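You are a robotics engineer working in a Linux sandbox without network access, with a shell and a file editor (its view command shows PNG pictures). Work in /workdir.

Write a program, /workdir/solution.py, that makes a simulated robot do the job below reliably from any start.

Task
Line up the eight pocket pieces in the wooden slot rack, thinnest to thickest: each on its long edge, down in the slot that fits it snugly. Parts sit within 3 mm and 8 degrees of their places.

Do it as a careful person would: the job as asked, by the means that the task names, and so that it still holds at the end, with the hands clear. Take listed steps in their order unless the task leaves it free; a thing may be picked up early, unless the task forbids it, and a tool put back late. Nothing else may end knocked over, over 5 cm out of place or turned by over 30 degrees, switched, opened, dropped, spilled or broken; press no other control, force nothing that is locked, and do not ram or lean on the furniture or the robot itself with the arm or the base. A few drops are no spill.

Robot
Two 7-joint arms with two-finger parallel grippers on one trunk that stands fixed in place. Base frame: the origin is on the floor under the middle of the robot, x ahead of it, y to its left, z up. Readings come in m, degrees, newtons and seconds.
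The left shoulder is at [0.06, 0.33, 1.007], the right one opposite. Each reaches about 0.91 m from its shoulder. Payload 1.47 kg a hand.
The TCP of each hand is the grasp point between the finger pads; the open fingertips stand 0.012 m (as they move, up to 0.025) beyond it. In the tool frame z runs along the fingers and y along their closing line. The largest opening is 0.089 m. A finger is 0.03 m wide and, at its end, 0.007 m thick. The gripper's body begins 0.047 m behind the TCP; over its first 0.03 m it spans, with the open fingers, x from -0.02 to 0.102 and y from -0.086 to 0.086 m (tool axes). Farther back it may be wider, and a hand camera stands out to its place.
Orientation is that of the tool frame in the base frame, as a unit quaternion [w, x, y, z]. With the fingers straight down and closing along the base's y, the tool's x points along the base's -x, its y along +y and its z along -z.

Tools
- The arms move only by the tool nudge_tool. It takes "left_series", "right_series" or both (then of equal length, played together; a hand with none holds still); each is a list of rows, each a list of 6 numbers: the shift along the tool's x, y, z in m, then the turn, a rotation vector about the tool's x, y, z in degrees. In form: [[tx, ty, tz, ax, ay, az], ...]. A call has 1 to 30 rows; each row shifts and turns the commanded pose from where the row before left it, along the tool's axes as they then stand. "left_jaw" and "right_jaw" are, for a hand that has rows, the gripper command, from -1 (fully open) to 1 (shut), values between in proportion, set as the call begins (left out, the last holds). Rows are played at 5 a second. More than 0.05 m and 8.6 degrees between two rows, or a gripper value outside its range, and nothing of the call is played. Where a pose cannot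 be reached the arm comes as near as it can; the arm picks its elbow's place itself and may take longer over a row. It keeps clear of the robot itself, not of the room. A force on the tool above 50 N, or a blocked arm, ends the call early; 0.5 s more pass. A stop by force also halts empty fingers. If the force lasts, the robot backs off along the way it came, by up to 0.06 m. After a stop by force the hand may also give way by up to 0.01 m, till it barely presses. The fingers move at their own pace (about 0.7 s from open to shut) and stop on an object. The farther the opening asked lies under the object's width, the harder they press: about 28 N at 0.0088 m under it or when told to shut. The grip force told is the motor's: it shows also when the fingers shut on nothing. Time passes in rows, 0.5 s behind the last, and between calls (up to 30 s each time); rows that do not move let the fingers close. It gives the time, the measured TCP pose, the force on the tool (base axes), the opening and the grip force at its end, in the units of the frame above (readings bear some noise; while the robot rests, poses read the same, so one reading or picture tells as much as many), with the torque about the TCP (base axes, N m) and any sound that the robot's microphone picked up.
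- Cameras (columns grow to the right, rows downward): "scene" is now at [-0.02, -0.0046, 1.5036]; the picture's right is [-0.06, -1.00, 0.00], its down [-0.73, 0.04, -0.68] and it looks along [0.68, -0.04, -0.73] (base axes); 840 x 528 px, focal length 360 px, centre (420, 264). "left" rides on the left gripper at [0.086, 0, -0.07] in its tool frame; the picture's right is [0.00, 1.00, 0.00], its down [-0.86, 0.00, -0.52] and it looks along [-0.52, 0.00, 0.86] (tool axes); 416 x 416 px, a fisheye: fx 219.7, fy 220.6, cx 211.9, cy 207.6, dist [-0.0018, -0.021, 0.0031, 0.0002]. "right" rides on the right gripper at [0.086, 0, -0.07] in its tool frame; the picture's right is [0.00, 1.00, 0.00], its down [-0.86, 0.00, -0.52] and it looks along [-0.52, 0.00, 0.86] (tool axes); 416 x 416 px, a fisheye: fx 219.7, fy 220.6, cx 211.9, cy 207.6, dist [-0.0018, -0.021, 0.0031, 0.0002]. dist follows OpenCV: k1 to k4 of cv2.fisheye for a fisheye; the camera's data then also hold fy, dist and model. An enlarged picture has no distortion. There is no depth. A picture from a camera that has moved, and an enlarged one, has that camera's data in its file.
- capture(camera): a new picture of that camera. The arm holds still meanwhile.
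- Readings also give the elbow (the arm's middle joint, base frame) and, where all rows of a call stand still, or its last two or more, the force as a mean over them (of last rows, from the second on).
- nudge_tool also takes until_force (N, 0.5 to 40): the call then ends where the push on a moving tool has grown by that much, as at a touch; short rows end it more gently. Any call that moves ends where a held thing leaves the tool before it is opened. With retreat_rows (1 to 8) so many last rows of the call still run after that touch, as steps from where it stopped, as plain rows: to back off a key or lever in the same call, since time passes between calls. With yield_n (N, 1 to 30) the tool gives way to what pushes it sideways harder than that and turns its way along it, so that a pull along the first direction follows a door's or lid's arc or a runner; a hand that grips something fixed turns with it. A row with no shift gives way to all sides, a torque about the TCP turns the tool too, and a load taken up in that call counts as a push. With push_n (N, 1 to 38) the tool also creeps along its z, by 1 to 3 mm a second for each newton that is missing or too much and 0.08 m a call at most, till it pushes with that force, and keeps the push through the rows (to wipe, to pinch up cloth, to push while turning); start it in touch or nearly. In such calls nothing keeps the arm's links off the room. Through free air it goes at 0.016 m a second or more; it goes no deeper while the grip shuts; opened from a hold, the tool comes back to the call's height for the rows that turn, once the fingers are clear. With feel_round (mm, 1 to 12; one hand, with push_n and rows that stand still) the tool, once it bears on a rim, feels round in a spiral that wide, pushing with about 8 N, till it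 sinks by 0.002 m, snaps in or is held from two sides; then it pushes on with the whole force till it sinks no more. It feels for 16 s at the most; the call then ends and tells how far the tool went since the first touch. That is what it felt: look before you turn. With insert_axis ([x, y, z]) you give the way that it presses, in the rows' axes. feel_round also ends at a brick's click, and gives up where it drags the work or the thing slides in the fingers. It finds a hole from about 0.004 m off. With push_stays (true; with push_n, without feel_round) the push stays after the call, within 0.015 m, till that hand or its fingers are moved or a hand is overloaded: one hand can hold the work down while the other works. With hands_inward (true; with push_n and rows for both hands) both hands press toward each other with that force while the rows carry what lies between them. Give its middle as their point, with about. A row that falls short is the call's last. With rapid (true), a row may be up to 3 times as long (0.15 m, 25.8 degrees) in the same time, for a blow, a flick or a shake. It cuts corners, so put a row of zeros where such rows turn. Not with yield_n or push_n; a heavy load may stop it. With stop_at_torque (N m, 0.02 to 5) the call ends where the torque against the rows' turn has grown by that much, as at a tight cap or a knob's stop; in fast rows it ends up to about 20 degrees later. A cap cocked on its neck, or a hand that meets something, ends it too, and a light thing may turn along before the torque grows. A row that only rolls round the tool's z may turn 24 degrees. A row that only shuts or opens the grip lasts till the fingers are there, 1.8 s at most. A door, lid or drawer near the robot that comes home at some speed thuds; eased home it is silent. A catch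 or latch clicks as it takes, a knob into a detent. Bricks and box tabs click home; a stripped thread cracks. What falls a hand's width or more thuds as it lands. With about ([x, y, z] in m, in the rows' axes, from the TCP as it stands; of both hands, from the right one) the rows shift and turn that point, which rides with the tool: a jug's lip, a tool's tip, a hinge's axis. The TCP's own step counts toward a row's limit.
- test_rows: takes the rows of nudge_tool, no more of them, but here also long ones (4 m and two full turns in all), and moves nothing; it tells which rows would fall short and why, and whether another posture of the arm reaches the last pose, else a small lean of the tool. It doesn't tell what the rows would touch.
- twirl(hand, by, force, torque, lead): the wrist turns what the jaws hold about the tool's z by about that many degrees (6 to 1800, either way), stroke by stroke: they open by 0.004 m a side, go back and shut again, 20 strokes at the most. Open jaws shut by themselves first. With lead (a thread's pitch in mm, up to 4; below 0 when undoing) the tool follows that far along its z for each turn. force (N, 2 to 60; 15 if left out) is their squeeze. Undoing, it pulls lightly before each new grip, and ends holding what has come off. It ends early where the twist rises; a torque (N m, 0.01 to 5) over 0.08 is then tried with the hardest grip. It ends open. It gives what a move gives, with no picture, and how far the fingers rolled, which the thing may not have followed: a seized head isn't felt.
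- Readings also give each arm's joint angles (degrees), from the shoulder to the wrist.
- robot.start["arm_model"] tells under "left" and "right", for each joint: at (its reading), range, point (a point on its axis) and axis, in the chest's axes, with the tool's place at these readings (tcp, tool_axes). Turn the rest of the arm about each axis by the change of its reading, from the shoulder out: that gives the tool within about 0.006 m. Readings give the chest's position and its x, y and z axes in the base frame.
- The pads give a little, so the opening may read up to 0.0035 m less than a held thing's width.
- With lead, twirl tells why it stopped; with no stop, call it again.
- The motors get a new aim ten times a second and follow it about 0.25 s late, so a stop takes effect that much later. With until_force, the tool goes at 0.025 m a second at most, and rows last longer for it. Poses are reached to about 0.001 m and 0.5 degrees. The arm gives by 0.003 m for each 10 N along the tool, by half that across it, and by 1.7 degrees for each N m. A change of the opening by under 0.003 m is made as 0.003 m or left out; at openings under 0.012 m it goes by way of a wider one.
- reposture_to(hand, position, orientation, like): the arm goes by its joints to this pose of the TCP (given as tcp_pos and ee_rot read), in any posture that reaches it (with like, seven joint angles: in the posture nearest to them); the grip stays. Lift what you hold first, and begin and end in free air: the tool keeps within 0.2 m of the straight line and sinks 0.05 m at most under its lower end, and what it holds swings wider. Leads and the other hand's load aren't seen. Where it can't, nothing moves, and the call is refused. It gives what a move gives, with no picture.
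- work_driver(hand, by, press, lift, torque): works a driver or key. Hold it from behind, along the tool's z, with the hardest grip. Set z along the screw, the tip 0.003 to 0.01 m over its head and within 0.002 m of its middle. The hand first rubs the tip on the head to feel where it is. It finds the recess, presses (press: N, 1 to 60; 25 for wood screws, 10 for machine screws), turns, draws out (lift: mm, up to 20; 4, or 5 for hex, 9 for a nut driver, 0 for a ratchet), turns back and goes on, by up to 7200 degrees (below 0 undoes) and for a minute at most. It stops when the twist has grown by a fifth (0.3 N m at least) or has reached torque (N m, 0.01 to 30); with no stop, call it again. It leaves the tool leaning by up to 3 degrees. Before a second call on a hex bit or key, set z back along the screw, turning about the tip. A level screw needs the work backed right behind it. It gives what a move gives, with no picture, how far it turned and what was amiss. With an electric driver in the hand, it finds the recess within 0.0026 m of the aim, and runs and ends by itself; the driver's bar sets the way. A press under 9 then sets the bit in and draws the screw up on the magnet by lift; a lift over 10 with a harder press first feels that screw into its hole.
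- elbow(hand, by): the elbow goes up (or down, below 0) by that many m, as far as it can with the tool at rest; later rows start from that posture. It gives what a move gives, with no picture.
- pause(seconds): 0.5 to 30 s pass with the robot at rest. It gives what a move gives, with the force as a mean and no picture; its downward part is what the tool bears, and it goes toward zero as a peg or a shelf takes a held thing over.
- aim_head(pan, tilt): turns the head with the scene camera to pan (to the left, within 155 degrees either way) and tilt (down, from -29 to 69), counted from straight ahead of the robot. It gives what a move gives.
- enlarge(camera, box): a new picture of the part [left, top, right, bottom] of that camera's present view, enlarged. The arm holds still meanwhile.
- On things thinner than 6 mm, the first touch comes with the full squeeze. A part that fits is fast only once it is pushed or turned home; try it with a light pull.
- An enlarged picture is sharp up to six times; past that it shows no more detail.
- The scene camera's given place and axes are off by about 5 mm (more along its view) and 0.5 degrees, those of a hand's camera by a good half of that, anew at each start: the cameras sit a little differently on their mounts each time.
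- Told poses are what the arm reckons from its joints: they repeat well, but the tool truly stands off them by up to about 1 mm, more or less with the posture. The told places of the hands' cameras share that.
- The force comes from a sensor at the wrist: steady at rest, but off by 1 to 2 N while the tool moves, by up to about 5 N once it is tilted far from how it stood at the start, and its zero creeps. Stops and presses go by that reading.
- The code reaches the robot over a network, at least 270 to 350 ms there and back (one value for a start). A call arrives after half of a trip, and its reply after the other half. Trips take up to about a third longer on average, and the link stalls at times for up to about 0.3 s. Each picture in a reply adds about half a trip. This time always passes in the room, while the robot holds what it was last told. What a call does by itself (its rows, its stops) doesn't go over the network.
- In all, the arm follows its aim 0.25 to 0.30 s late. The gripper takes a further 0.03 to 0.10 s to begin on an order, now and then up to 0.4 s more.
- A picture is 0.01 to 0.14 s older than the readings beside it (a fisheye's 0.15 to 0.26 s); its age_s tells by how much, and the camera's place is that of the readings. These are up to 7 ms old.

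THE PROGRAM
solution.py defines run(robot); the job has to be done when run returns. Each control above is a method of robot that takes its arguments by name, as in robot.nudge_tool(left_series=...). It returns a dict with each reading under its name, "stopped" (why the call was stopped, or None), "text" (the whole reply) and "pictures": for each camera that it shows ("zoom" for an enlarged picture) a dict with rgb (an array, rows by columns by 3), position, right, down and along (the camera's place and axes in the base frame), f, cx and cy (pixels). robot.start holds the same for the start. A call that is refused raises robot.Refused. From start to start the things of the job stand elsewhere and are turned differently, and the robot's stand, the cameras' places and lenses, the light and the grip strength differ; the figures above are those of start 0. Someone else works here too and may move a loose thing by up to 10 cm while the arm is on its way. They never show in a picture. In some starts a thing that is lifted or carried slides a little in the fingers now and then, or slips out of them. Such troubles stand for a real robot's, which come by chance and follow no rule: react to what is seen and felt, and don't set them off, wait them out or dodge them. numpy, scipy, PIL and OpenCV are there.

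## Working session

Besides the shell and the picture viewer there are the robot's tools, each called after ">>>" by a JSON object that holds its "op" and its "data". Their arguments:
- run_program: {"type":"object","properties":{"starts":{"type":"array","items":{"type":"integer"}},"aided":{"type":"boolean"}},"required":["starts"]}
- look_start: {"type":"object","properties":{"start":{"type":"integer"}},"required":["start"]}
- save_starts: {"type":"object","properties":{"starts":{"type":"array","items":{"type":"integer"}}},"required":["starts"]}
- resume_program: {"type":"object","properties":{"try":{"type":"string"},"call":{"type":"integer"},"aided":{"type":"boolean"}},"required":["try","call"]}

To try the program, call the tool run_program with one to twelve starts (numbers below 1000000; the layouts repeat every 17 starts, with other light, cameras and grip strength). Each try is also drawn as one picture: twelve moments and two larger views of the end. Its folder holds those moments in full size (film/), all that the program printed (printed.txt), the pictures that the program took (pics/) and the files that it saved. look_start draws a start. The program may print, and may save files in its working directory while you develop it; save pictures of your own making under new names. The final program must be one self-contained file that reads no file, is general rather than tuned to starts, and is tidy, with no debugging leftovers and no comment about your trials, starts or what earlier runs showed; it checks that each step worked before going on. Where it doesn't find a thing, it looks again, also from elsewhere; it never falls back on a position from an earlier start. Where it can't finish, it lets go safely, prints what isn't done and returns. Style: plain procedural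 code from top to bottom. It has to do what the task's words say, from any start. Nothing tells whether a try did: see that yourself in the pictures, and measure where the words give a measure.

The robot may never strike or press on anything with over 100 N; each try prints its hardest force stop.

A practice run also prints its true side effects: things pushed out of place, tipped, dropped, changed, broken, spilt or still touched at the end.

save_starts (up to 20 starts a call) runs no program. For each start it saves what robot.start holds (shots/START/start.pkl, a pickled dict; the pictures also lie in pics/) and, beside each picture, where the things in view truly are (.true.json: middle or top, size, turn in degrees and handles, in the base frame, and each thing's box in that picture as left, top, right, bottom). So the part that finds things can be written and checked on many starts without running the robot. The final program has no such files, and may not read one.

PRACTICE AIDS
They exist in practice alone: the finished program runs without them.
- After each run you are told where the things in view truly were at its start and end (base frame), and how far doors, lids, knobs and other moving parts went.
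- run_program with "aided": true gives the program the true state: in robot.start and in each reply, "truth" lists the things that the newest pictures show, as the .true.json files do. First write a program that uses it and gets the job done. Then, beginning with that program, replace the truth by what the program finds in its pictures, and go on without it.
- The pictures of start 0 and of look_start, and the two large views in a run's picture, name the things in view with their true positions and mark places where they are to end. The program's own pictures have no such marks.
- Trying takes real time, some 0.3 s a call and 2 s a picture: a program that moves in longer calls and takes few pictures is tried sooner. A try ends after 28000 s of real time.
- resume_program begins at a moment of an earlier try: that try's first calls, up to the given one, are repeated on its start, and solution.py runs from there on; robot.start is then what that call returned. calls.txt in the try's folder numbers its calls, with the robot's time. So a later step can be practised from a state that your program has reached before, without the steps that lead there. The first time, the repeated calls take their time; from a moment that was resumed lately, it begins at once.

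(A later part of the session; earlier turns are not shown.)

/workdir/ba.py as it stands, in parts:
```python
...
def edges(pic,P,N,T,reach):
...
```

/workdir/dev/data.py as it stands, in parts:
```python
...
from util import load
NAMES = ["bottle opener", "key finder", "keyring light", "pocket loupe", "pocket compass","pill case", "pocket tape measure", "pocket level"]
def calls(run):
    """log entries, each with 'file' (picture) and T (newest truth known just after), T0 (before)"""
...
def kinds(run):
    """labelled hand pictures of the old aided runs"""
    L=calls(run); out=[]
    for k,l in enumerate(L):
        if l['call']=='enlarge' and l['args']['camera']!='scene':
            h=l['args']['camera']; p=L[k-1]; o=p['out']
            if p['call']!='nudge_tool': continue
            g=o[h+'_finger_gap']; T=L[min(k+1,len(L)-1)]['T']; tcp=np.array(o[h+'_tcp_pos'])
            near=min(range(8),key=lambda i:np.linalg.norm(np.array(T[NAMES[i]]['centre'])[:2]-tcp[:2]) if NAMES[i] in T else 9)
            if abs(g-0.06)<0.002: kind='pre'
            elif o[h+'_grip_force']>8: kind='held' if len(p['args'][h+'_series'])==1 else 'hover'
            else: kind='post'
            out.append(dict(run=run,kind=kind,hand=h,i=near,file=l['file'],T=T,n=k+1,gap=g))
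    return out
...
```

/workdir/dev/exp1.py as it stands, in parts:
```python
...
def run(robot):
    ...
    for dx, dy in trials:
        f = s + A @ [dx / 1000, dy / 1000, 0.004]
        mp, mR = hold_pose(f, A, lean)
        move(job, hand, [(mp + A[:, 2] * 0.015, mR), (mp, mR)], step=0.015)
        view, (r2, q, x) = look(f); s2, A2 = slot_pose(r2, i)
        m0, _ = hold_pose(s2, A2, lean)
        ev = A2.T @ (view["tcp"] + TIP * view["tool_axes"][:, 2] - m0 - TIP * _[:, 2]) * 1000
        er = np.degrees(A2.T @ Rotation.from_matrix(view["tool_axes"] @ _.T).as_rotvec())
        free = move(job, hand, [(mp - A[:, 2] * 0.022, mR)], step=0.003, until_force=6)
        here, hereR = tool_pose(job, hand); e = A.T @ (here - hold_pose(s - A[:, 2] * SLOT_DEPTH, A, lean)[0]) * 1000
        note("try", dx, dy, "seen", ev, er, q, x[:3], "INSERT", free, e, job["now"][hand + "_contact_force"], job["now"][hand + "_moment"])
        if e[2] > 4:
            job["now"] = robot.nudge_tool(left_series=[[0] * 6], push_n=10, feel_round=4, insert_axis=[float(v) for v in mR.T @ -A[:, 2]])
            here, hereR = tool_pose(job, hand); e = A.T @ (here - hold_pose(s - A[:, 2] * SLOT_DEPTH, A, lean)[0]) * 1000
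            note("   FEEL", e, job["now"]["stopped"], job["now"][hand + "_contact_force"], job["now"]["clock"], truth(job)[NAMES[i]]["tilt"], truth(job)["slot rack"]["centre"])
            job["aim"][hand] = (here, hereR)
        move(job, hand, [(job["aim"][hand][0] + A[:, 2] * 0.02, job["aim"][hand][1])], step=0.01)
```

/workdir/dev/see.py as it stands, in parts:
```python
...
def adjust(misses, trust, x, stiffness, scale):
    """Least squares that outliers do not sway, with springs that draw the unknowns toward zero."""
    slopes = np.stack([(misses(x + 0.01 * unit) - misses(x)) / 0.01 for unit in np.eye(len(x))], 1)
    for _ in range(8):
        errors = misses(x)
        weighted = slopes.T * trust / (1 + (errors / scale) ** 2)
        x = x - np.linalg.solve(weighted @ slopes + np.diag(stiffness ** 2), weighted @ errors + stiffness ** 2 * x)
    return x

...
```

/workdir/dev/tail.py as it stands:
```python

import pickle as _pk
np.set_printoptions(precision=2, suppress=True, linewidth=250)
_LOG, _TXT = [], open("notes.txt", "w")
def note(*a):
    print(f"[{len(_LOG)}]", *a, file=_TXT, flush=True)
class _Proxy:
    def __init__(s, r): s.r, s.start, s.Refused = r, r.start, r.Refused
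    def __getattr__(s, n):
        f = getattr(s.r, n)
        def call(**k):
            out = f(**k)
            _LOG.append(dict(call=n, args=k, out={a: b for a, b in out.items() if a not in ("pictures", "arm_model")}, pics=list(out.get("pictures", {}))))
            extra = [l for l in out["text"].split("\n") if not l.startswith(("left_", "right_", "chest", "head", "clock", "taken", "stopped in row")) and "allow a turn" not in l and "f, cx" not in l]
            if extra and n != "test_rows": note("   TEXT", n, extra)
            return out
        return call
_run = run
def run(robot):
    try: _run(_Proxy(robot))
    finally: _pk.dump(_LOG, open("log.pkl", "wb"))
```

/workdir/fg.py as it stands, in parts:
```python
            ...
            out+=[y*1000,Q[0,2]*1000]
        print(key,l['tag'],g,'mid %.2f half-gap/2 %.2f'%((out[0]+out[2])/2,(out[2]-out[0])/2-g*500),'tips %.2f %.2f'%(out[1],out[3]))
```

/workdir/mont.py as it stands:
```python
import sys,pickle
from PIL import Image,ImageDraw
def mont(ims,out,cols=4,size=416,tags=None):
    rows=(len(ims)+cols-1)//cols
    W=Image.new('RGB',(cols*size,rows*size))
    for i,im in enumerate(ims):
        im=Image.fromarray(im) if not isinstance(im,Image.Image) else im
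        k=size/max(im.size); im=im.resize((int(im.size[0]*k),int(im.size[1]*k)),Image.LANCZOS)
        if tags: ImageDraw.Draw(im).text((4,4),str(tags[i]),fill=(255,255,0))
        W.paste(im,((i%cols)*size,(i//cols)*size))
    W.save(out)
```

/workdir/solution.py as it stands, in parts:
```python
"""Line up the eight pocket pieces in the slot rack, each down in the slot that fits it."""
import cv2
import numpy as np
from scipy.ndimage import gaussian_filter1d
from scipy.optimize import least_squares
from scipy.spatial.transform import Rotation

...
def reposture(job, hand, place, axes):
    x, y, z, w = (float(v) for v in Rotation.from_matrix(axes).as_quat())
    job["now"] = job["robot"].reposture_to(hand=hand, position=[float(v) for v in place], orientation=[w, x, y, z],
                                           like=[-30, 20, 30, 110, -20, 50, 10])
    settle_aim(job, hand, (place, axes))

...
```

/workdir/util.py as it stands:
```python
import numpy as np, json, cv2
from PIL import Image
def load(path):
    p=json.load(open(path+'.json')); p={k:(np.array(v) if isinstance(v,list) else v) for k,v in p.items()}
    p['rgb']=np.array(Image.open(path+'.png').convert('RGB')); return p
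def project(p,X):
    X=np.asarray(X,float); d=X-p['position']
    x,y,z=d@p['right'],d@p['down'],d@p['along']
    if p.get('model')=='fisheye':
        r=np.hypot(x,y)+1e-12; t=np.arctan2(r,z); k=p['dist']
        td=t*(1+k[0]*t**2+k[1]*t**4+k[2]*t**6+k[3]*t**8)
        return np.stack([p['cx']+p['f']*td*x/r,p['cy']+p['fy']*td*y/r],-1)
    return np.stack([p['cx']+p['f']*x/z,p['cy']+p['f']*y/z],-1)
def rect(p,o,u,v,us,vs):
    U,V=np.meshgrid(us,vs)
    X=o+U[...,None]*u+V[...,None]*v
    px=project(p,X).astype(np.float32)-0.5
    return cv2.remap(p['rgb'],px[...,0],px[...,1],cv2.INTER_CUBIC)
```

View /workdir/pics/m.png

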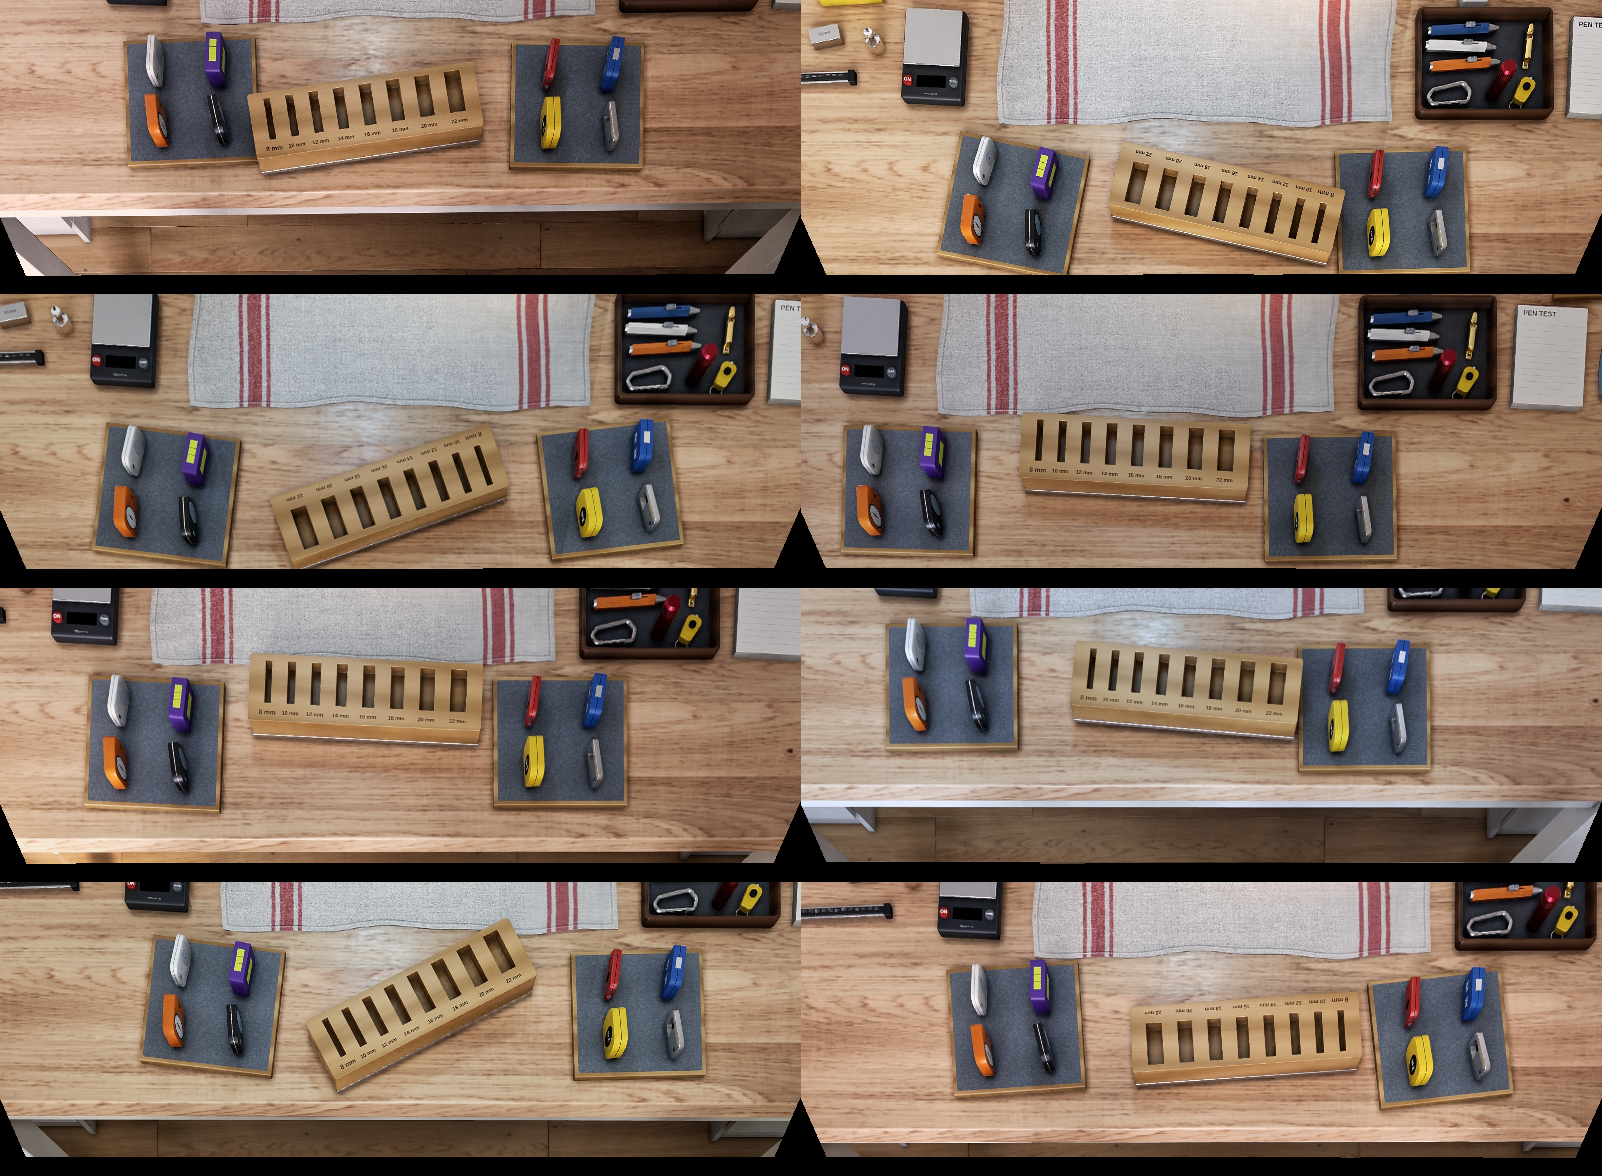

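```bash
cd /workdir && cat > dev/main.py <<'EOF'
"""Line up the eight pocket pieces in the slot rack, each down in the slot that fits it.

The head camera finds the boards, the rack and the pieces. A hand's camera measures each piece before it is
taken and its slot before it is put in; the finger gap confirms which piece is held. After any mishap the
table is surveyed again. A pose is a pair (place, axes) in the base frame, and `job` holds what is known.
"""
import cv2
import numpy as np
from scipy.ndimage import gaussian_filter1d
from scipy.spatial.transform import Rotation

# The pieces, thinnest first. A piece's x runs along it, its y through it, and its z up when it stands.
NAMES = ["bottle opener", "key finder", "keyring light", "pocket loupe", "pocket compass", "pill case",
         "pocket tape measure", "pocket level"]
LENGTH = 0.058
THICK = np.array([8, 10, 12, 14, 16, 18, 20, 22]) / 1000
HEIGHT = np.array([26, 30, 27, 30, 33, 29, 34, 27]) / 1000
ROUNDING = np.array([7, 11, 8, 12, 10, 5, 12, 4]) / 1000
COLOURS = [[150, 147, 145], [205, 206, 208], [150, 28, 30], [22, 22, 25], [210, 100, 35], [35, 72, 150],
           [205, 175, 45], [85, 42, 150]]
FELT = [72, 80, 92]
GROUND_COLOURS = [FELT, [42, 46, 54], [180, 140, 110], [175, 135, 80], [70, 48, 28]]

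# The rack's place is on its top, on the line through the slots' middles; its x runs from thin to thick.
SLOT_AT = np.array([-140, -107, -72, -35, 4, 45, 88, 133]) / 1000
SLOT_PLAY, SLOT_LENGTH, SLOT_DEPTH = 0.0013, 0.0604, 0.012
RACK_MIDDLE, RACK_HALF = np.array([0, -0.0075, -0.015]), np.array([0.1675, 0.048, 0.015])
BOARD_HALF = np.array([0.095, 0.100, 0.004])
TABLE_Z, BOARD_Z, RACK_Z, CARRY_Z = 0.760, 0.768, 0.790, 0.826
WORK_MIDDLE, WORK_HALF = np.array([0.63, 0, 0.778]), np.array([0.24, 0.62])

# The robot.
SIDE, OTHER = {"left": 1, "right": -1}, {"left": "right", "right": "left"}
OPENING, FINGER_HALF, FINGER_THICK, SPARE = 0.0888, 0.015, 0.00723, 0.016
CAMERA_AT = np.array([0.086, 0, -0.070])
CAMERA_AXES = Rotation.from_matrix([[0, -0.8557, -0.5175], [1, 0, 0], [0, -0.5175, 0.8557]]).as_matrix()
POSTURE = [-30, 20, 30, 110, -20, 50, 10]
LEANS = (0, 10, 20, 30, 40)
UP = np.array([0.0, 0.0, 1.0])


# ---------------------------------------------------------------- geometry

def turn(degrees):
    return Rotation.from_rotvec(np.radians(degrees)).as_matrix()


def turn_between(axes, other):
    return np.degrees(Rotation.from_matrix(axes.T @ other).as_rotvec())


def level_axes(heading):
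    return turn(UP * heading)


def heading_of(axes):
    return np.degrees(np.arctan2(axes[1, 0], axes[0, 0]))


def lattice(xs, ys, zs=(0,)):
    return np.stack(np.meshgrid(xs, ys, zs, indexing="ij"), -1).reshape(-1, 3)


def raised(pose, height):
    return pose[0] + height * UP, pose[1]


def lies_flat(pose):
    return abs(pose[1][2, 1]) > 0.7


def slot_pose(rack, slot):
    """The middle of a slot's mouth, with x along the slot and away from the robot."""
    origin, axes = rack
    along = axes[:, 1] * np.sign(axes[0, 1])
    return origin + axes[:, 0] * SLOT_AT[slot], np.stack([along, np.cross(axes[:, 2], along), axes[:, 2]], 1)


def seat_pose(rack, piece):
    return raised(slot_pose(rack, piece), HEIGHT[piece] / 2 - SLOT_DEPTH)


def piece_box(piece, pose):
    return pose[0], pose[1], np.array([LENGTH, THICK[piece], HEIGHT[piece]]) / 2


def rack_box(rack):
    return rack[0] + rack[1] @ RACK_MIDDLE, rack[1], RACK_HALF


def other_pieces(job, piece):
    """The boxes (middle, axes, half size) of all pieces but one."""
    poses = {**job["loose"], **{seated: seat_pose(job["rack"], seated) for seated in job["seated"]}}
    return [piece_box(other, pose) for other, pose in poses.items() if other != piece]


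def over(box, points, margin=0.0):
    """Which points lie above or below a box."""
    middle, axes, half = box
    frame = level_axes(heading_of(axes))
    return (np.abs((points - middle) @ frame) < np.abs(frame.T @ axes) @ half + margin)[..., :2].all(-1)


def ground(job, points, boxes=()):
    """The height of the table, a board, the rack or one of the boxes under each point."""
    heights = np.full(points.shape[:-1], TABLE_Z)
    for box in [*job["boards"], rack_box(job["rack"]), *boxes]:
        heights = np.maximum(heights, over(box, points) * (box[0][2] + np.abs(box[1][2]) @ box[2]))
    return heights


# ---------------------------------------------------------------- moving

def tool_pose(job, hand):
    w, x, y, z = job["now"][hand + "_ee_rot"]
    return np.array(job["now"][hand + "_tcp_pos"], float), Rotation.from_quat([x, y, z, w]).as_matrix()


def tool_axes(axes, lean):
    """Fingers down, closing along y, the camera toward x, and the wrist leaning back from x."""
    return axes @ turn([0, -lean, 0]) @ np.diag([1.0, -1.0, -1.0])


def tip_length(gap):
    return 0.024 - 0.0137 * (gap / OPENING) ** 2.6


def hold_pose(hold, foot):
    """The tool's pose that sets the foot of a held piece at this pose."""
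    axes, lean = tool_axes(foot[1], hold["lean"]), np.radians(hold["lean"])
    tip = [hold["ahead"], 0, hold["rise"] + FINGER_HALF * np.sin(lean)]
    return foot[0] + foot[1] @ tip - tip_length(hold["width"]) * axes[:, 2], axes


def face_hold(hand, piece, lean):
    """A hold on the faces of a standing piece, above the part that goes into the slot."""
    return dict(hand=hand, lean=lean, width=THICK[piece], rise=SLOT_DEPTH + 0.002, ahead=0.0)


def stretch(hand, pose):
    """How far the wrist is from the shoulder."""
    place, axes = pose
    wrist = place - 0.247 * axes[:, 2] - [0.06, 0.33 * SIDE[hand], 1.007]
    along = wrist @ axes[:, 2]
    return np.hypot(along, np.linalg.norm(wrist - along * axes[:, 2]) - 0.076)


def reaches(hold, foot):
    limit = 0.635 if hold["lean"] == LEANS[-1] else 0.60
    return stretch(hold["hand"], raised(hold_pose(hold, foot), 0.04)) < limit


def jaw(gap):
    return float(np.clip(1 - 2 * gap / OPENING, -1, 1))


def move(job, hand, poses, step=0.04, gap=None, **options):
    """Lead the tool through the poses in straight lines; tells whether it arrived."""
    rows, (place, axes) = [], job["aim"][hand]
    for goal, goal_axes in poses:
        spin = turn_between(axes, goal_axes)
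        count = int(np.ceil(max(1, np.linalg.norm(goal - place) / step, np.linalg.norm(spin) / 8)))
        for _ in range(count):
            rows.append((np.r_[axes.T @ (goal - place), spin] / count).tolist())
            axes = axes @ turn(spin / count)
        place = goal
    if gap is not None:
        options[hand + "_jaw"] = jaw(gap)
    for first in range(0, len(rows), 30):
        job["now"] = job["robot"].nudge_tool(**{hand + "_series": rows[first:first + 30]}, **options)
        if job["now"]["stopped"]:
            break
    here, here_axes = tool_pose(job, hand)
    twist = turn_between(axes, here_axes)
    arrived = not job["now"]["stopped"] and np.linalg.norm(here - place) < 0.004 and np.linalg.norm(twist) < 2
    share = 0.4 if arrived else 1
    job["aim"][hand] = place + share * (here - place), axes @ turn(share * twist)
    if not arrived and "until_force" not in options: note("   NOT ARRIVED", hand, (here - place) * 1000, twist, job["now"]["stopped"])
    return arrived


def travel(job, hand, pose, gap=None, step=0.04):
    """Go to a pose through free air, rising first if it lies higher."""
    for _ in range(2):
        here = job["aim"][hand]
        if move(job, hand, [raised(here, max(0, pose[0][2] - here[0][2])), pose], step, gap):
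            return True
    return False


def lift(job, hand, height):
    return move(job, hand, [raised(job["aim"][hand], height)], step=0.02)


def grip(job, hand, gap):
    job["now"] = job["robot"].nudge_tool(**{hand + "_series": [[0] * 6], hand + "_jaw": jaw(gap)})


def holding(job, hold):
    off = job["now"][hold["hand"] + "_finger_gap"] - hold["width"]
    return abs(off) < (0.001 if hold["width"] < 0.025 else 0.0035)


def park(job, hand):
    """Take the empty hand out of the head camera's view and put the arm in its usual posture."""
    pose = np.array([0.40, 0.60 * SIDE[hand], 1.02]), tool_axes(level_axes(35 * SIDE[hand]), 0)
    place = tool_pose(job, hand)[0]
    if np.linalg.norm(place - pose[0]) < 0.01:
        return
    if place[2] < 0.93:
        lift(job, hand, 0.93 - place[2])
    x, y, z, w = Rotation.from_matrix(pose[1]).as_quat().tolist()
    try:
        job["now"] = job["robot"].reposture_to(hand=hand, position=pose[0].tolist(), orientation=[w, x, y, z],
                                               like=POSTURE)
        job["aim"][hand] = tool_pose(job, hand)
    except job["robot"].Refused as why:
        note("   REFUSED park", why)
        travel(job, hand, pose)


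# ---------------------------------------------------------------- cameras

def as_view(picture, offset=np.zeros(6)):
    """A picture with its camera's pose, corrected by an offset (mm, degrees) in the camera's axes."""
    axes = np.stack([picture["right"], picture["down"], picture["along"]], 1)
    view = {key: picture[key] for key in ("f", "fy", "cx", "cy", "dist") if key in picture}
    return dict(view, rgb=picture["rgb"].astype(np.float32), place=picture["position"] + axes @ offset[:3] / 1000,
                axes=axes @ turn(offset[3:]))


def project(view, points):
    x, y, z = np.moveaxis((points - view["place"]) @ view["axes"], -1, 0)
    if "dist" in view:
        radius = np.hypot(x, y) + 1e-9
        angle = np.arctan2(radius, z)
        scale = angle * np.polyval([*view["dist"][::-1], 1], angle ** 2) / radius
    else:
        scale = 1 / np.maximum(z, 1e-3)
    return np.stack([view["cx"] + view["f"] * scale * x, view["cy"] + view.get("fy", view["f"]) * scale * y], -1)


def colours_at(view, pixels):
    """The colours at these pixels, and which of them lie in the picture."""
    flat = (pixels - 0.5).astype(np.float32).reshape(len(pixels), -1, 2)
    colours = cv2.remap(view["rgb"], flat[..., 0], flat[..., 1], cv2.INTER_LINEAR, borderMode=cv2.BORDER_REPLICATE)
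    return colours.reshape(*pixels.shape[:-1], 3), ((pixels > 0) & (pixels < view["rgb"].shape[1::-1])).all(-1)


def hand_look(job, hand, points=None):
    """A picture from a hand's camera: all of its view, or the part round the points enlarged."""
    if points is None:
        return as_view(job["robot"].capture(camera=hand)["pictures"][hand], job["offset"][hand])
    place, axes = tool_pose(job, hand)
    lens = dict(job["lens"][hand], place=place + axes @ CAMERA_AT, axes=axes @ CAMERA_AXES)
    pixels = project(lens, points)
    half = np.clip(np.ptp(pixels, axis=0).max() / 2, 35, 130)
    middle = np.clip((pixels.min(0) + pixels.max(0)) / 2, half, len(lens["rgb"]) - half)
    box = np.r_[middle - half, middle + half].astype(int).tolist()
    return as_view(job["robot"].enlarge(camera=hand, box=box)["pictures"]["zoom"], job["offset"][hand])


def scene_look(job):
    """Enlarged pictures of the table's middle and both sides from the head camera."""
    lens, views = job["lens"]["scene"], []
    size = np.array(lens["rgb"].shape[1::-1])
    for y in (0.0, 0.36, -0.36):
        spot = WORK_MIDDLE + [0, y, 0]
        half = size / size[0] * lens["f"] * 0.28 / ((spot - lens["place"]) @ lens["axes"][:, 2])
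        middle = np.clip(project(lens, spot), half, size - half)
        box = np.r_[middle - half, middle + half].astype(int).tolist()
        view = as_view(job["robot"].enlarge(camera="scene", box=box)["pictures"]["zoom"])
        views.append(dict(view, place=view["place"] + job["scene_shift"]))
    return views


def best_view(views, point):
    return min(views, key=lambda view: np.linalg.norm(project(view, point) - [view["rgb"].shape[1] / 2, 0]))


def plan_view(views, middle, half, step):
    """What the views show of a level plane: a map with rows along x and columns along y."""
    xs, ys = (c + np.arange(-h, h + step / 2, step) for c, h in zip(middle, half))
    grid = lattice(xs, ys, middle[2:]).reshape(len(xs), len(ys), 3)
    colours, seen = np.zeros(grid.shape, np.float32), np.zeros(grid.shape[:2], bool)
    for view in views:
        more, inside = colours_at(view, project(view, grid))
        colours[inside & ~seen] = more[inside & ~seen]
        seen |= inside
    return grid, colours, seen


def scan(grid, layers, pattern, headings, size, allowed=True):
    """Slide a pattern, one kernel for each layer of a map, over it; gives the best score, place and heading."""
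    step = grid[1, 0, 0] - grid[0, 0, 0]
    span = np.arange(-int(size / step), int(size / step) + 1) * step
    offsets, best = np.stack(np.meshgrid(span, span, indexing="ij"), -1), (-np.inf, None, None)
    for heading in headings:
        score = sum(cv2.filter2D(layer.astype(np.float32), -1, kernel, borderType=cv2.BORDER_CONSTANT)
                    for layer, kernel in zip(layers, pattern(offsets, heading)))
        peak = np.unravel_index(np.where(allowed, score, -9).argmax(), score.shape)
        if score[peak] > best[0]:
            best = score[peak], grid[peak], heading
    return best


def tint(colours):
    """Hue and brightness, scaled by how much each may vary with the light."""
    red, green, blue = np.moveaxis(np.log(np.asarray(colours, np.float32) + 20), -1, 0)
    return np.stack([(red - green) / 0.12, (blue - green) / 0.12, (red + green + blue) / 3 / 0.35], -1)


def likeness(colours, piece):
    """From 0 to 1: whether a colour is nearer to the piece's than to any other. Steel and white count alike."""
    rivals = [colour for other, colour in enumerate(COLOURS) if other != piece and {other, piece} != {0, 1}]
    distances = np.linalg.norm(tint(colours)[..., None, :] - tint([COLOURS[piece]] + rivals + GROUND_COLOURS), axis=-1)
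    return 1 / (1 + np.exp(np.clip(2 * (distances[..., 0] - distances[..., 1:].min(-1)), -20, 20)))


def adjust(misses, trust, x, stiffness, scale):
    """Least squares that outliers do not sway, with springs that draw the unknowns toward zero."""
    slopes = np.stack([(misses(x + 0.01 * unit) - misses(x)) / 0.01 for unit in np.eye(len(x))], 1)
    springs = np.square(stiffness)
    for _ in range(8):
        errors = misses(x)
        weighted = slopes.T * trust / (1 + (errors / scale) ** 2)
        x = x - np.linalg.solve(weighted @ slopes + np.diag(springs), weighted @ errors + springs * x)
    return x


def find_edges(view, points, normals, tangents, reach):
    """Where the picture brightens most along each normal; gives the rays there, which are in view, and how sharp."""
    steps = np.linspace(-reach, reach, 2 * int(reach / 0.0001) + 1)
    spread = np.linspace(-0.0015, 0.0015, 7)
    patches = points[:, None, None] + steps[:, None, None] * normals[:, None, None] + spread[:, None] * tangents[:, None, None]
    colours, inside = colours_at(view, project(view, patches))
    slope = gaussian_filter1d(colours[..., :2].mean((2, 3)), 2.5, axis=1, order=1)
    row, peak = np.arange(len(points)), slope[:, 1:-1].argmax(1) + 1
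    before, top, after = slope[row, peak - 1], slope[row, peak], slope[row, peak + 1]
    shift = steps[peak] + 0.0001 * np.clip(0.5 * (before - after) / (before - 2 * top + after - 1e-9), -1, 1)
    return points + shift[:, None] * normals - view["place"], inside.all((1, 2)), top


def miss(eye, rays, points, tangents):
    """By how many mm the rays pass the edges."""
    across = np.cross(rays, tangents)
    return 1000 * ((points - eye) * across).sum(1) / np.linalg.norm(across, axis=1)


def calibrate(job, hand):
    """Find how the hand's camera sits on its mount from where it sees the open fingertips."""
    gap = job["now"][hand + "_finger_gap"]
    points, normals = [], []
    for side in (-1, 1):
        points += [[FINGER_HALF, side * (gap / 2 + FINGER_THICK), z] for z in (-0.002, 0.001, 0.004)]
        points += [[FINGER_HALF, side * (gap / 2 + FINGER_THICK - 0.0027), tip_length(OPENING)]] * 2
        normals += [[0, side, 0]] * 3 + [[0, 0, 1]] * 2
    points, normals = np.array(points), np.array(normals, float)
    tangents = np.cross([1, 0, 0], normals)
    place, axes = tool_pose(job, hand)
    view = hand_look(job, hand, place + lattice([0.015], [-0.062, 0.062], [0.005]) @ axes.T)

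    def mount(x):
        return CAMERA_AT + CAMERA_AXES @ x[:3] / 1000, CAMERA_AXES @ turn(x[3:])

    def misses(x):
        return miss(mount(x)[0], rays @ mount(x)[1].T, points, tangents)

    x = np.zeros(6)
    for reach in (0.006, 0.006, 0.003, 0.0015):
        view["place"], view["axes"] = mount(x)
        rays = find_edges(view, points, normals, tangents, reach)[0] @ view["axes"]
        x = adjust(misses, 1, x, [0.02, 0.02, 0.02, 0.3, 0.3, 0.15], 400 * reach)
    note("calib", hand, x, np.abs(misses(x)).max())
    return np.abs(misses(x)).max(), x


# ---------------------------------------------------------------- finding the boards and the rack

def find_boards(views):
    grid, colours, seen = plan_view(views, np.r_[WORK_MIDDLE[:2], BOARD_Z], WORK_HALF, 0.004)
    felt = seen & (np.linalg.norm(tint(colours) - tint(FELT), axis=-1) < 1.6)

    def pattern(offsets, heading):
        out = (np.abs(offsets @ level_axes(heading)[:2, :2]) - BOARD_HALF[:2] + 0.006).max(-1)
        inner, outer = (out < 0) & (out > -0.016), (out > 0) & (out < 0.012)
        return [inner / inner.sum() - outer / outer.sum()]

    matches = [scan(grid, [felt], pattern, range(-44, 45, 2), 0.15, side * grid[..., 1] > 0) for side in (1, -1)]
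    note("boards", [(round(float(s), 2), p[:2], h) for s, p, h in matches])
    return [(place - UP * BOARD_HALF[2], level_axes(heading), BOARD_HALF) for score, place, heading in matches
            if score > 0.25]


def find_rack(views, middle, half, seated):
    """The best match of the row of slots, with the colours of the pieces already in them."""
    grid, colours, seen = plan_view(views, np.r_[middle[:2], RACK_Z], half, 0.002)
    usual = cv2.medianBlur(colours.astype(np.uint8), 31)
    odd = np.minimum(np.linalg.norm(np.log((colours + 10) / (usual + 10.0)), axis=2) / 0.6, 1)
    layers = [np.where(seen, odd, 0.4)]
    for piece in seated:
        top = np.r_[middle[:2], RACK_Z + HEIGHT[piece] - SLOT_DEPTH - 0.005]
        layers.append(likeness(plan_view(views, top, half, 0.002)[1], piece) * seen)

    def pattern(offsets, heading):
        x, y = np.moveaxis(offsets @ level_axes(heading)[:2, :2], -1, 0)
        beside = np.abs(x[..., None] - SLOT_AT) - THICK / 2
        slots = (beside < 0) & (np.abs(y) < LENGTH / 2)[..., None]
        walls = (np.abs(x) < 0.160) & (np.abs(y) < 0.037) & ((beside.min(-1) > 0.002) | (np.abs(y) > 0.032))
        return [slots.any(-1) / slots.sum() - walls / walls.sum()] + \
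               [slots[..., piece] / slots[..., piece].sum() / 8 for piece in seated]

    score, place, heading = scan(grid, layers, pattern, np.r_[36:145:2, 216:325:2], 0.170)
    note("find_rack %.2f" % score, place[:2] * 1000, heading)
    return score, (place, level_axes(heading))


def hidden(view, points, boxes):
    """Which points one of the boxes hides from the camera."""
    covered = np.zeros(len(points), bool)
    for middle, axes, half in boxes:
        eye, rays = (view["place"] - middle) @ axes, (points - view["place"]) @ axes + 1e-12
        ends = np.stack([(-half - 0.002 - eye) / rays, (half + 0.002 - eye) / rays])
        enter, leave = ends.min(0).max(1), ends.max(0).min(1)
        covered |= (enter < leave) & (enter < 1) & (leave > 0)
    return covered


def fit_rack(view, rack, boxes):
    """Fit the rims of the slots that the boxes leave in view; gives the rack's pose and the share that fits."""
    points, normals = [], []
    for middle, half in zip(SLOT_AT, (THICK + SLOT_PLAY) / 2):
        for side in (-1, 1):
            points += [[middle + side * half, y, 0] for y in np.linspace(-0.027, 0.027, 13)]
            points += [[middle + share * half, side * SLOT_LENGTH / 2, 0] for share in (-0.5, 0, 0.5)]
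            normals += [[side, 0, 0]] * 13 + [[0, side, 0]] * 3
    points, normals = np.array(points), np.array(normals, float)
    tangents = np.cross(UP, normals)
    shown = ~hidden(view, rack[0] + points @ rack[1].T, boxes)

    def posed(x):
        return np.r_[rack[0][:2], RACK_Z] + x[:3] / 1000, level_axes(heading_of(rack[1])) @ turn(x[3:])

    def misses(x):
        origin, axes = posed(x)
        return miss(view["place"], rays, origin + points @ axes.T, tangents @ axes.T)

    x = np.zeros(6)
    for reach in (0.006, 0.003, 0.0015, 0.001):
        origin, axes = posed(x)
        rays, inside, sharp = find_edges(view, origin + points @ axes.T, normals @ axes.T, tangents @ axes.T, reach)
        clear = shown & inside & (sharp > 0.8)
        x = adjust(misses, clear, x, [0.01, 0.01, 0.15, 2, 0.5, 0.02], 150 * reach)
    fits, ends = clear & (np.abs(misses(x)) < 0.35), normals[:, 1] != 0
    share = np.mean([fits[part].sum() / max(3, (shown & inside)[part].sum()) for part in (ends, ~ends)])
    note("fit_rack %.2f" % share, x, fits[ends].sum(), (shown & inside)[ends].sum(), fits[~ends].sum(), (shown & inside)[~ends].sum())
    return posed(x), share


# ---------------------------------------------------------------- finding the pieces

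def shape_of(piece, sunk=0.0):
    """Points round a piece, without the part that is sunk in a slot."""
    arc, radius = np.radians([0, 22, 45, 68, 90]), ROUNDING[piece]
    quarter = np.stack([LENGTH / 2 - radius + radius * np.cos(arc), np.full(5, THICK[piece] / 2 - 0.0002),
                        HEIGHT[piece] / 2 - radius + radius * np.sin(arc)], 1)
    points = (quarter * lattice([-1, 1], [-1, 1], [-1, 1])[:, None]).reshape(-1, 3)
    return np.maximum(points, [-1, -1, sunk - HEIGHT[piece] / 2])


def match_piece(view, piece, near, half, step, floors):
    """The best (score, pose) of the piece's outline near a point, standing and lying, for each floor."""
    eye, matches = view["place"], []

    def at_height(points, height):
        return eye + (points - eye) * (height - eye[2]) / (points[..., 2:] - eye[2])

    def pattern(offsets, heading):
        points = at_height(near, floor + tall / 2) + shape_of(piece) @ (level_axes(heading) @ roll).T
        ring = cv2.convexHull((at_height(points, near[2]) - near)[:, :2].astype(np.float32))[:, 0]
        sides = np.roll(ring, -1, 0) - ring
        normals = sides[:, ::-1] * [1, -1] / (np.linalg.norm(sides, axis=1, keepdims=True) + 1e-9)
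        depths = offsets @ normals.T - (ring * normals).sum(1)
        out, facing = depths.max(-1), normals[depths.argmax(-1)]
        inner, outer, rim = (out < 0) & (out > -0.005), (out > 0.001) & (out < 0.006), np.abs(out) < step
        return [inner / inner.sum() - outer / outer.sum(), rim * (2 * facing[..., 0] ** 2 - 1) / rim.sum(),
                rim * 2 * facing.prod(-1) / rim.sum()]

    grid, colours, seen = plan_view([view], near, [half + 0.04] * 2, step / 3)
    logs = cv2.GaussianBlur(np.log(colours + 10), (0, 0), 0.7)
    dx, dy = (cv2.Sobel(logs, -1, *order, scale=1 / 8) for order in ((0, 1), (1, 0)))
    xx, yy, xy = (dx * dx).sum(2), (dy * dy).sum(2), (dx * dy).sum(2)
    layers = [likeness(colours, piece), 2 * (xx - yy) / (xx + yy + 0.02), 4 * xy / (xx + yy + 0.02)]
    layers, grid = [cv2.blur(layer * seen, (3, 3))[1::3, 1::3] for layer in layers], grid[1::3, 1::3]
    allowed = np.abs(grid - near).max(-1) < half
    for floor in floors:
        for roll, tall in ((np.eye(3), HEIGHT[piece]), (turn([90, 0, 0]), THICK[piece])):
            score, place, heading = scan(grid, layers, pattern, range(0, 180, 6), 0.054, allowed)
            matches.append((score, (at_height(place, floor + tall / 2), level_axes(heading) @ roll)))
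    return matches


def across_outline(view, points, steps):
    """Points spread on a convex thing's outline, its normals in the picture, and the colours at steps (mm) outward."""
    pixels = project(view, points)
    ring = cv2.convexHull(pixels.astype(np.float32), returnPoints=False)[:, 0]
    ring = np.r_[ring, ring[0]]
    sides = np.diff(pixels[ring], axis=0)
    run = np.r_[0, np.cumsum(np.linalg.norm(sides, axis=1))]
    stops = (np.arange(80) + 0.5) / 80 * run[-1]
    side = np.searchsorted(run, stops) - 1
    share = ((stops - run[side]) / np.diff(run)[side])[:, None]
    rim = (1 - share) * points[ring[side]] + share * points[ring[side + 1]]
    tangents = sides[side] / np.diff(run)[side, None]
    normals = tangents[:, ::-1] * [1, -1]
    per_mm = view["f"] / np.linalg.norm(points.mean(0) - view["place"]) / 1000
    lines = steps[:, None, None] * normals[:, None, None] + np.linspace(-0.8, 0.8, 5)[:, None] * tangents[:, None, None]
    return rim, normals / per_mm, colours_at(view, project(view, rim)[:, None, None] + per_mm * lines)[0].mean(2)


def fit_piece(views, piece, pose, sunk=0.0):
    """Fit the piece's outline to the views; gives its pose, the share that fits, and how its colour stands out."""
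    shape, crosswise = shape_of(piece, sunk), np.cross(UP @ pose[1], [1, 0, 0])

    def posed(x):
        return pose[0] + x[:3] / 1000, level_axes(x[5]) @ pose[1] @ turn([x[3], 0, 0] + x[4] * crosswise)

    def misses(x):
        middle, axes = posed(x)
        return np.concatenate([(project(view, middle + rim @ axes.T) * normals).sum(1) - found
                               for view, rim, normals, found in edges])

    x = np.zeros(6)
    for reach in (5, 3, 2, 1.5):
        (middle, axes), steps, edges, sharp = posed(x), np.arange(-reach, reach + 0.05, 0.1), [], []
        for view in views:
            rim, normals, colours = across_outline(view, middle + shape @ axes.T, steps)
            slope = 10 * np.linalg.norm(gaussian_filter1d(np.log(colours + 10), 2.5, axis=1, order=1), axis=2)
            peak = (np.minimum(slope, 1 + slope / 10) * np.exp(-0.5 * (steps / reach) ** 2)).argmax(1)
            edges.append((view, (rim - middle) @ axes, normals, (project(view, rim) * normals).sum(1) + steps[peak]))
            sharp.append(slope[np.arange(len(rim)), peak])
        trust = np.minimum(np.concatenate(sharp) / 0.6, 1) ** 2
        x = adjust(misses, trust, x, [0.02, 0.02, 0.5, 0.15, 0.7, 0.02], 0.4 * reach)
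    fits = trust * (np.abs(misses(x)) < 0.8)
    ends = np.concatenate([np.abs(rim[:, 0]) > LENGTH / 2 - 0.006 for _, rim, _, _ in edges])
    middle, axes = posed(x)
    colours = across_outline(views[-1], middle + shape @ axes.T, np.array([-3, -1.5, 1.5, 3]))[2]
    contrast = likeness(colours, piece).mean(0) @ [0.5, 0.5, -0.5, -0.5]
    return (middle, axes), (fits[ends].mean() + fits[~ends].mean()) / 2, contrast


def floors_near(job, point):
    return np.unique(ground(job, point + lattice([-0.025, 0, 0.025], [-0.025, 0, 0.025])).round(3))


def measure_piece(job, views, piece, near):
    """The piece's pose in the views of a hand's camera, or None where it is not there."""
    matches = match_piece(views[-1], piece, near, 0.035, 0.0015, floors_near(job, near))
    fits = [fit_piece(views, piece, pose) for _, pose in matches]
    pose, share, contrast = max(fits, key=lambda fit: fit[1] + 0.3 * fit[2])
    note("  measure", piece, len(views), "%.2f %.2f" % (share, contrast), pose[0] * 1000, "flat" if lies_flat(pose) else "up", "%.0f" % heading_of(pose[1]), np.array([f[1] for f in fits]))
    return pose if share > 0.55 and share + contrast > 0.75 else None


def is_seated(view, rack, piece):
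    seat = seat_pose(rack, piece)
    pose, share, contrast = fit_piece([view], piece, seat, SLOT_DEPTH)
    note("  seated?", piece, "%.2f %.2f" % (share, contrast), seat[1].T @ (pose[0] - seat[0]) * 1000, turn_between(seat[1], pose[1]))
    return share > 0.55 and share + contrast > 0.75 and np.linalg.norm(pose[0] - seat[0]) < 0.004


def sightings(job, views, piece, plan):
    """(score, piece, pose) for the places on the table that look most like the piece."""
    grid, colours, likely = plan
    like = (likeness(colours, piece) * likely).astype(np.float32)
    blobs, found = cv2.GaussianBlur(like, (0, 0), 4) - 0.7 * cv2.GaussianBlur(like, (0, 0), 14), []
    for _ in range(5):
        peak = np.unravel_index(blobs.argmax(), blobs.shape)
        spot, view = grid[peak], best_view(views, grid[peak])
        blobs[np.linalg.norm(grid - spot, axis=-1) < 0.035] = -1
        matches = match_piece(view, piece, spot, 0.024, 0.002, [ground(job, spot)])
        score, pose = max(matches, key=lambda match: match[0])
        inner = across_outline(view, pose[0] + shape_of(piece) @ pose[1].T, np.array([-3.0]))[2]
        score -= 0.3 * abs(np.median(tint(inner)[..., 2]) - tint(COLOURS[piece])[2]) * (piece < 2)
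        score -= 0.6 * sum(np.linalg.norm(pose[0] - place) < 0.025 for place in job["not_at"][piece])
        found.append((score + likely[peak], piece, pose))
    note("  sight", piece, *["%.2f" % f[0] + str((f[2][0][:2] * 1000).round().astype(int)) for f in sorted(found, key=lambda f: -f[0])[:3]])
    return found


def survey(job):
    """Find the boards, the rack and all pieces with the head camera. Tells whether the rack was seen."""
    for hand in SIDE:
        park(job, hand)
    views = scene_look(job)
    job["boards"] = find_boards(views)
    score, job["rack"] = find_rack(views, WORK_MIDDLE, WORK_HALF, job["seated"])
    if score < 0.25:
        return False
    view = best_view(views, job["rack"][0])
    job["seated"] = [piece for piece in job["seated"] if is_seated(view, job["rack"], piece)]
    job["loose"] = {}
    grid, colours, seen = plan_view(views, WORK_MIDDLE, WORK_HALF, 0.002)
    first = plan_view([dict(view, place=new["place"]) for view, new in zip(job.setdefault("first_views", views), views)],
                      WORK_MIDDLE, WORK_HALF, 0.002)[1]
    change = np.abs(cv2.GaussianBlur(np.log((colours + 10) / (first + 10)), (0, 0), 1.5)).max(-1)
    likely = cv2.dilate(np.uint8(change > 0.2), np.ones((9, 9))) > 0
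    for board in job["boards"]:
        likely |= over(board, grid, 0.005)
    for box in other_pieces(job, None):
        seen &= ~over(box, grid, 0.008)
    plan = grid, colours, seen * np.where(likely, 1, 0.3)
    found = [sight for piece in range(8) if piece not in job["seated"] for sight in sightings(job, views, piece, plan)]
    for _, piece, pose in sorted(found, key=lambda sight: -sight[0]):
        if piece not in job["loose"] and not any(over(box, pose[0], 0.004) for box in other_pieces(job, piece)):
            job["loose"][piece] = pose
    note("SURVEY seated", job["seated"], {k: ((p[0] * 1000).round().astype(int).tolist(), "flat" if lies_flat(p) else "up") for k, p in sorted(job["loose"].items())})
    return True


def rack_look_pose(job, hand, back=0.0):
    mouth, axes = slot_pose(job["rack"], 4)
    return mouth + axes @ [-0.07 - back, 0.06 * SIDE[hand], 0.13], tool_axes(axes, 20)


def measure_rack(job, hand, boxes=()):
    """Find the rack in the whole view of a hand's camera. Tells whether it was seen."""
    view = hand_look(job, hand)
    rack = find_rack([view], job["rack"][0], (0.18, 0.30), job["seated"])[1]
    rack, share = fit_rack(view, rack, [*other_pieces(job, None), *boxes])
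    if share > 0.4:
        job["rack"] = rack
    return share > 0.4


def prepare(job):
    """Calibrate each hand's camera, and set the head camera right by where the hands see the rack."""
    from_head = job["rack"]
    for hand in SIDE:
        results = []
        for back in (0.0, 0.04, -0.04):
            travel(job, hand, rack_look_pose(job, hand, back), OPENING)
            results.append(calibrate(job, hand))
            if results[-1][0] < 0.12:
                break
        job["offset"][hand] = min(results, key=lambda result: result[0])[1]
        measure_rack(job, hand)
        park(job, hand)
    shift = (job["rack"][0] - from_head[0]) * [1, 1, 0]
    note("shift", shift * 1000, turn_between(from_head[1], job["rack"][1]))
    if np.linalg.norm(shift) > 0.03 or np.linalg.norm(turn_between(from_head[1], job["rack"][1])) > 3.5:
        return False
    job["scene_shift"] = shift
    job["boards"] = [(middle + shift, axes, half) for middle, axes, half in job["boards"]]
    job["loose"] = {piece: (place + shift, axes) for piece, (place, axes) in job["loose"].items()}
    return True


# ---------------------------------------------------------------- choosing what to do

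def finger_points(hold, foot):
    """Points a little outside the open fingers, as they stand round a piece."""
    place, axes = hold_pose(hold, foot)
    inner, outer, tip = (hold["width"] + SPARE) / 2, (hold["width"] + SPARE) / 2 + FINGER_THICK + 0.002, tip_length(hold["width"])
    points = lattice(np.linspace(-1, 1, 5) * (FINGER_HALF + 0.002), [-outer, -inner, inner, outer], [tip, tip - 0.02])
    return place + points @ axes.T


def can_insert(job, piece, hold):
    return hold["width"] == THICK[piece] and reaches(hold, slot_pose(job["rack"], piece))


def can_hand_over(hold):
    return hold["width"] == LENGTH and hold["rise"] < SLOT_DEPTH and hold["lean"] == 0


def choose_hold(job, piece, pose, hands=tuple(SIDE)):
    """The best way to take a piece: (cost, hold, pose of its foot), or None where no hand reaches it."""
    flat = lies_flat(pose)
    tall, broad = (THICK[piece], HEIGHT[piece]) if flat else (HEIGHT[piece], THICK[piece])
    boxes, choices = other_pieces(job, piece), []
    for quarter in range(4):
        heading = (heading_of(pose[1]) + 90 * quarter + 180) % 360 - 180
        foot = pose[0] - UP * tall / 2, level_axes(heading)
        for hand in hands if abs(heading) < 100 else ():
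            for lean in LEANS:
                hold = dict(face_hold(hand, piece, lean), width=LENGTH if quarter % 2 else broad)
                if flat:
                    hold.update(rise=0.001, ahead=0.008 if lean else 0.0)
                if reaches(hold, foot):
                    points = finger_points(hold, foot)
                    blocked = (points[:, 2] + 0.003 < ground(job, points, boxes)).sum()
                    useful = can_insert(job, piece, hold) or can_hand_over(hold)
                    failed = job["failed"][piece].count((hand, hold["width"]))
                    cost = 2 * (not useful) + min(blocked, 1) * 3 + blocked / 4 + 1.2 * failed
                    cost += lean / 100 + abs(heading) / 200 - SIDE[hand] * pose[0][1]
                    choices.append((cost, hold, foot))
    return min(choices, key=lambda choice: choice[0], default=None)


def next_piece(job, last_hand):
    """Pieces astray on the rack come first and lying ones last; a hand keeps working while it can."""
    ranks = []
    for piece, pose in job["loose"].items():
        choice = choose_hold(job, piece, pose)
        if choice and job["tries"][piece] < 8:
            hand = choice[1]["hand"]
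            astray = over(rack_box(job["rack"]), pose[0], 0.01)
            slot_side = SIDE[hand] * slot_pose(job["rack"], piece)[0][1]
            ranks.append((job["tries"][piece] // 3, not astray, lies_flat(pose), hand != last_hand, slot_side, piece, hand))
    return min(ranks)[-2:] if ranks else (None, None)


def free_spot(job, piece, hold):
    """A pose on the flat between the boards' outer edges to set a held piece down for its next hold."""
    corners = np.concatenate([middle + lattice([-1, 1], [-1, 1]) * half @ axes.T
                              for middle, axes, half in [*job["boards"], rack_box(job["rack"])]])
    hull = cv2.convexHull(corners[:, :2].astype(np.float32))
    spots = [spot for spot in WORK_MIDDLE + lattice(np.arange(-0.2, 0.2, 0.01), np.arange(-0.5, 0.5, 0.01))
             if cv2.pointPolygonTest(hull, spot[:2].tolist(), True) > 0.035]
    spots, boxes, options = np.array(spots), other_pieces(job, piece), []
    floors, flat = ground(job, spots, boxes), hold["rise"] < SLOT_DEPTH
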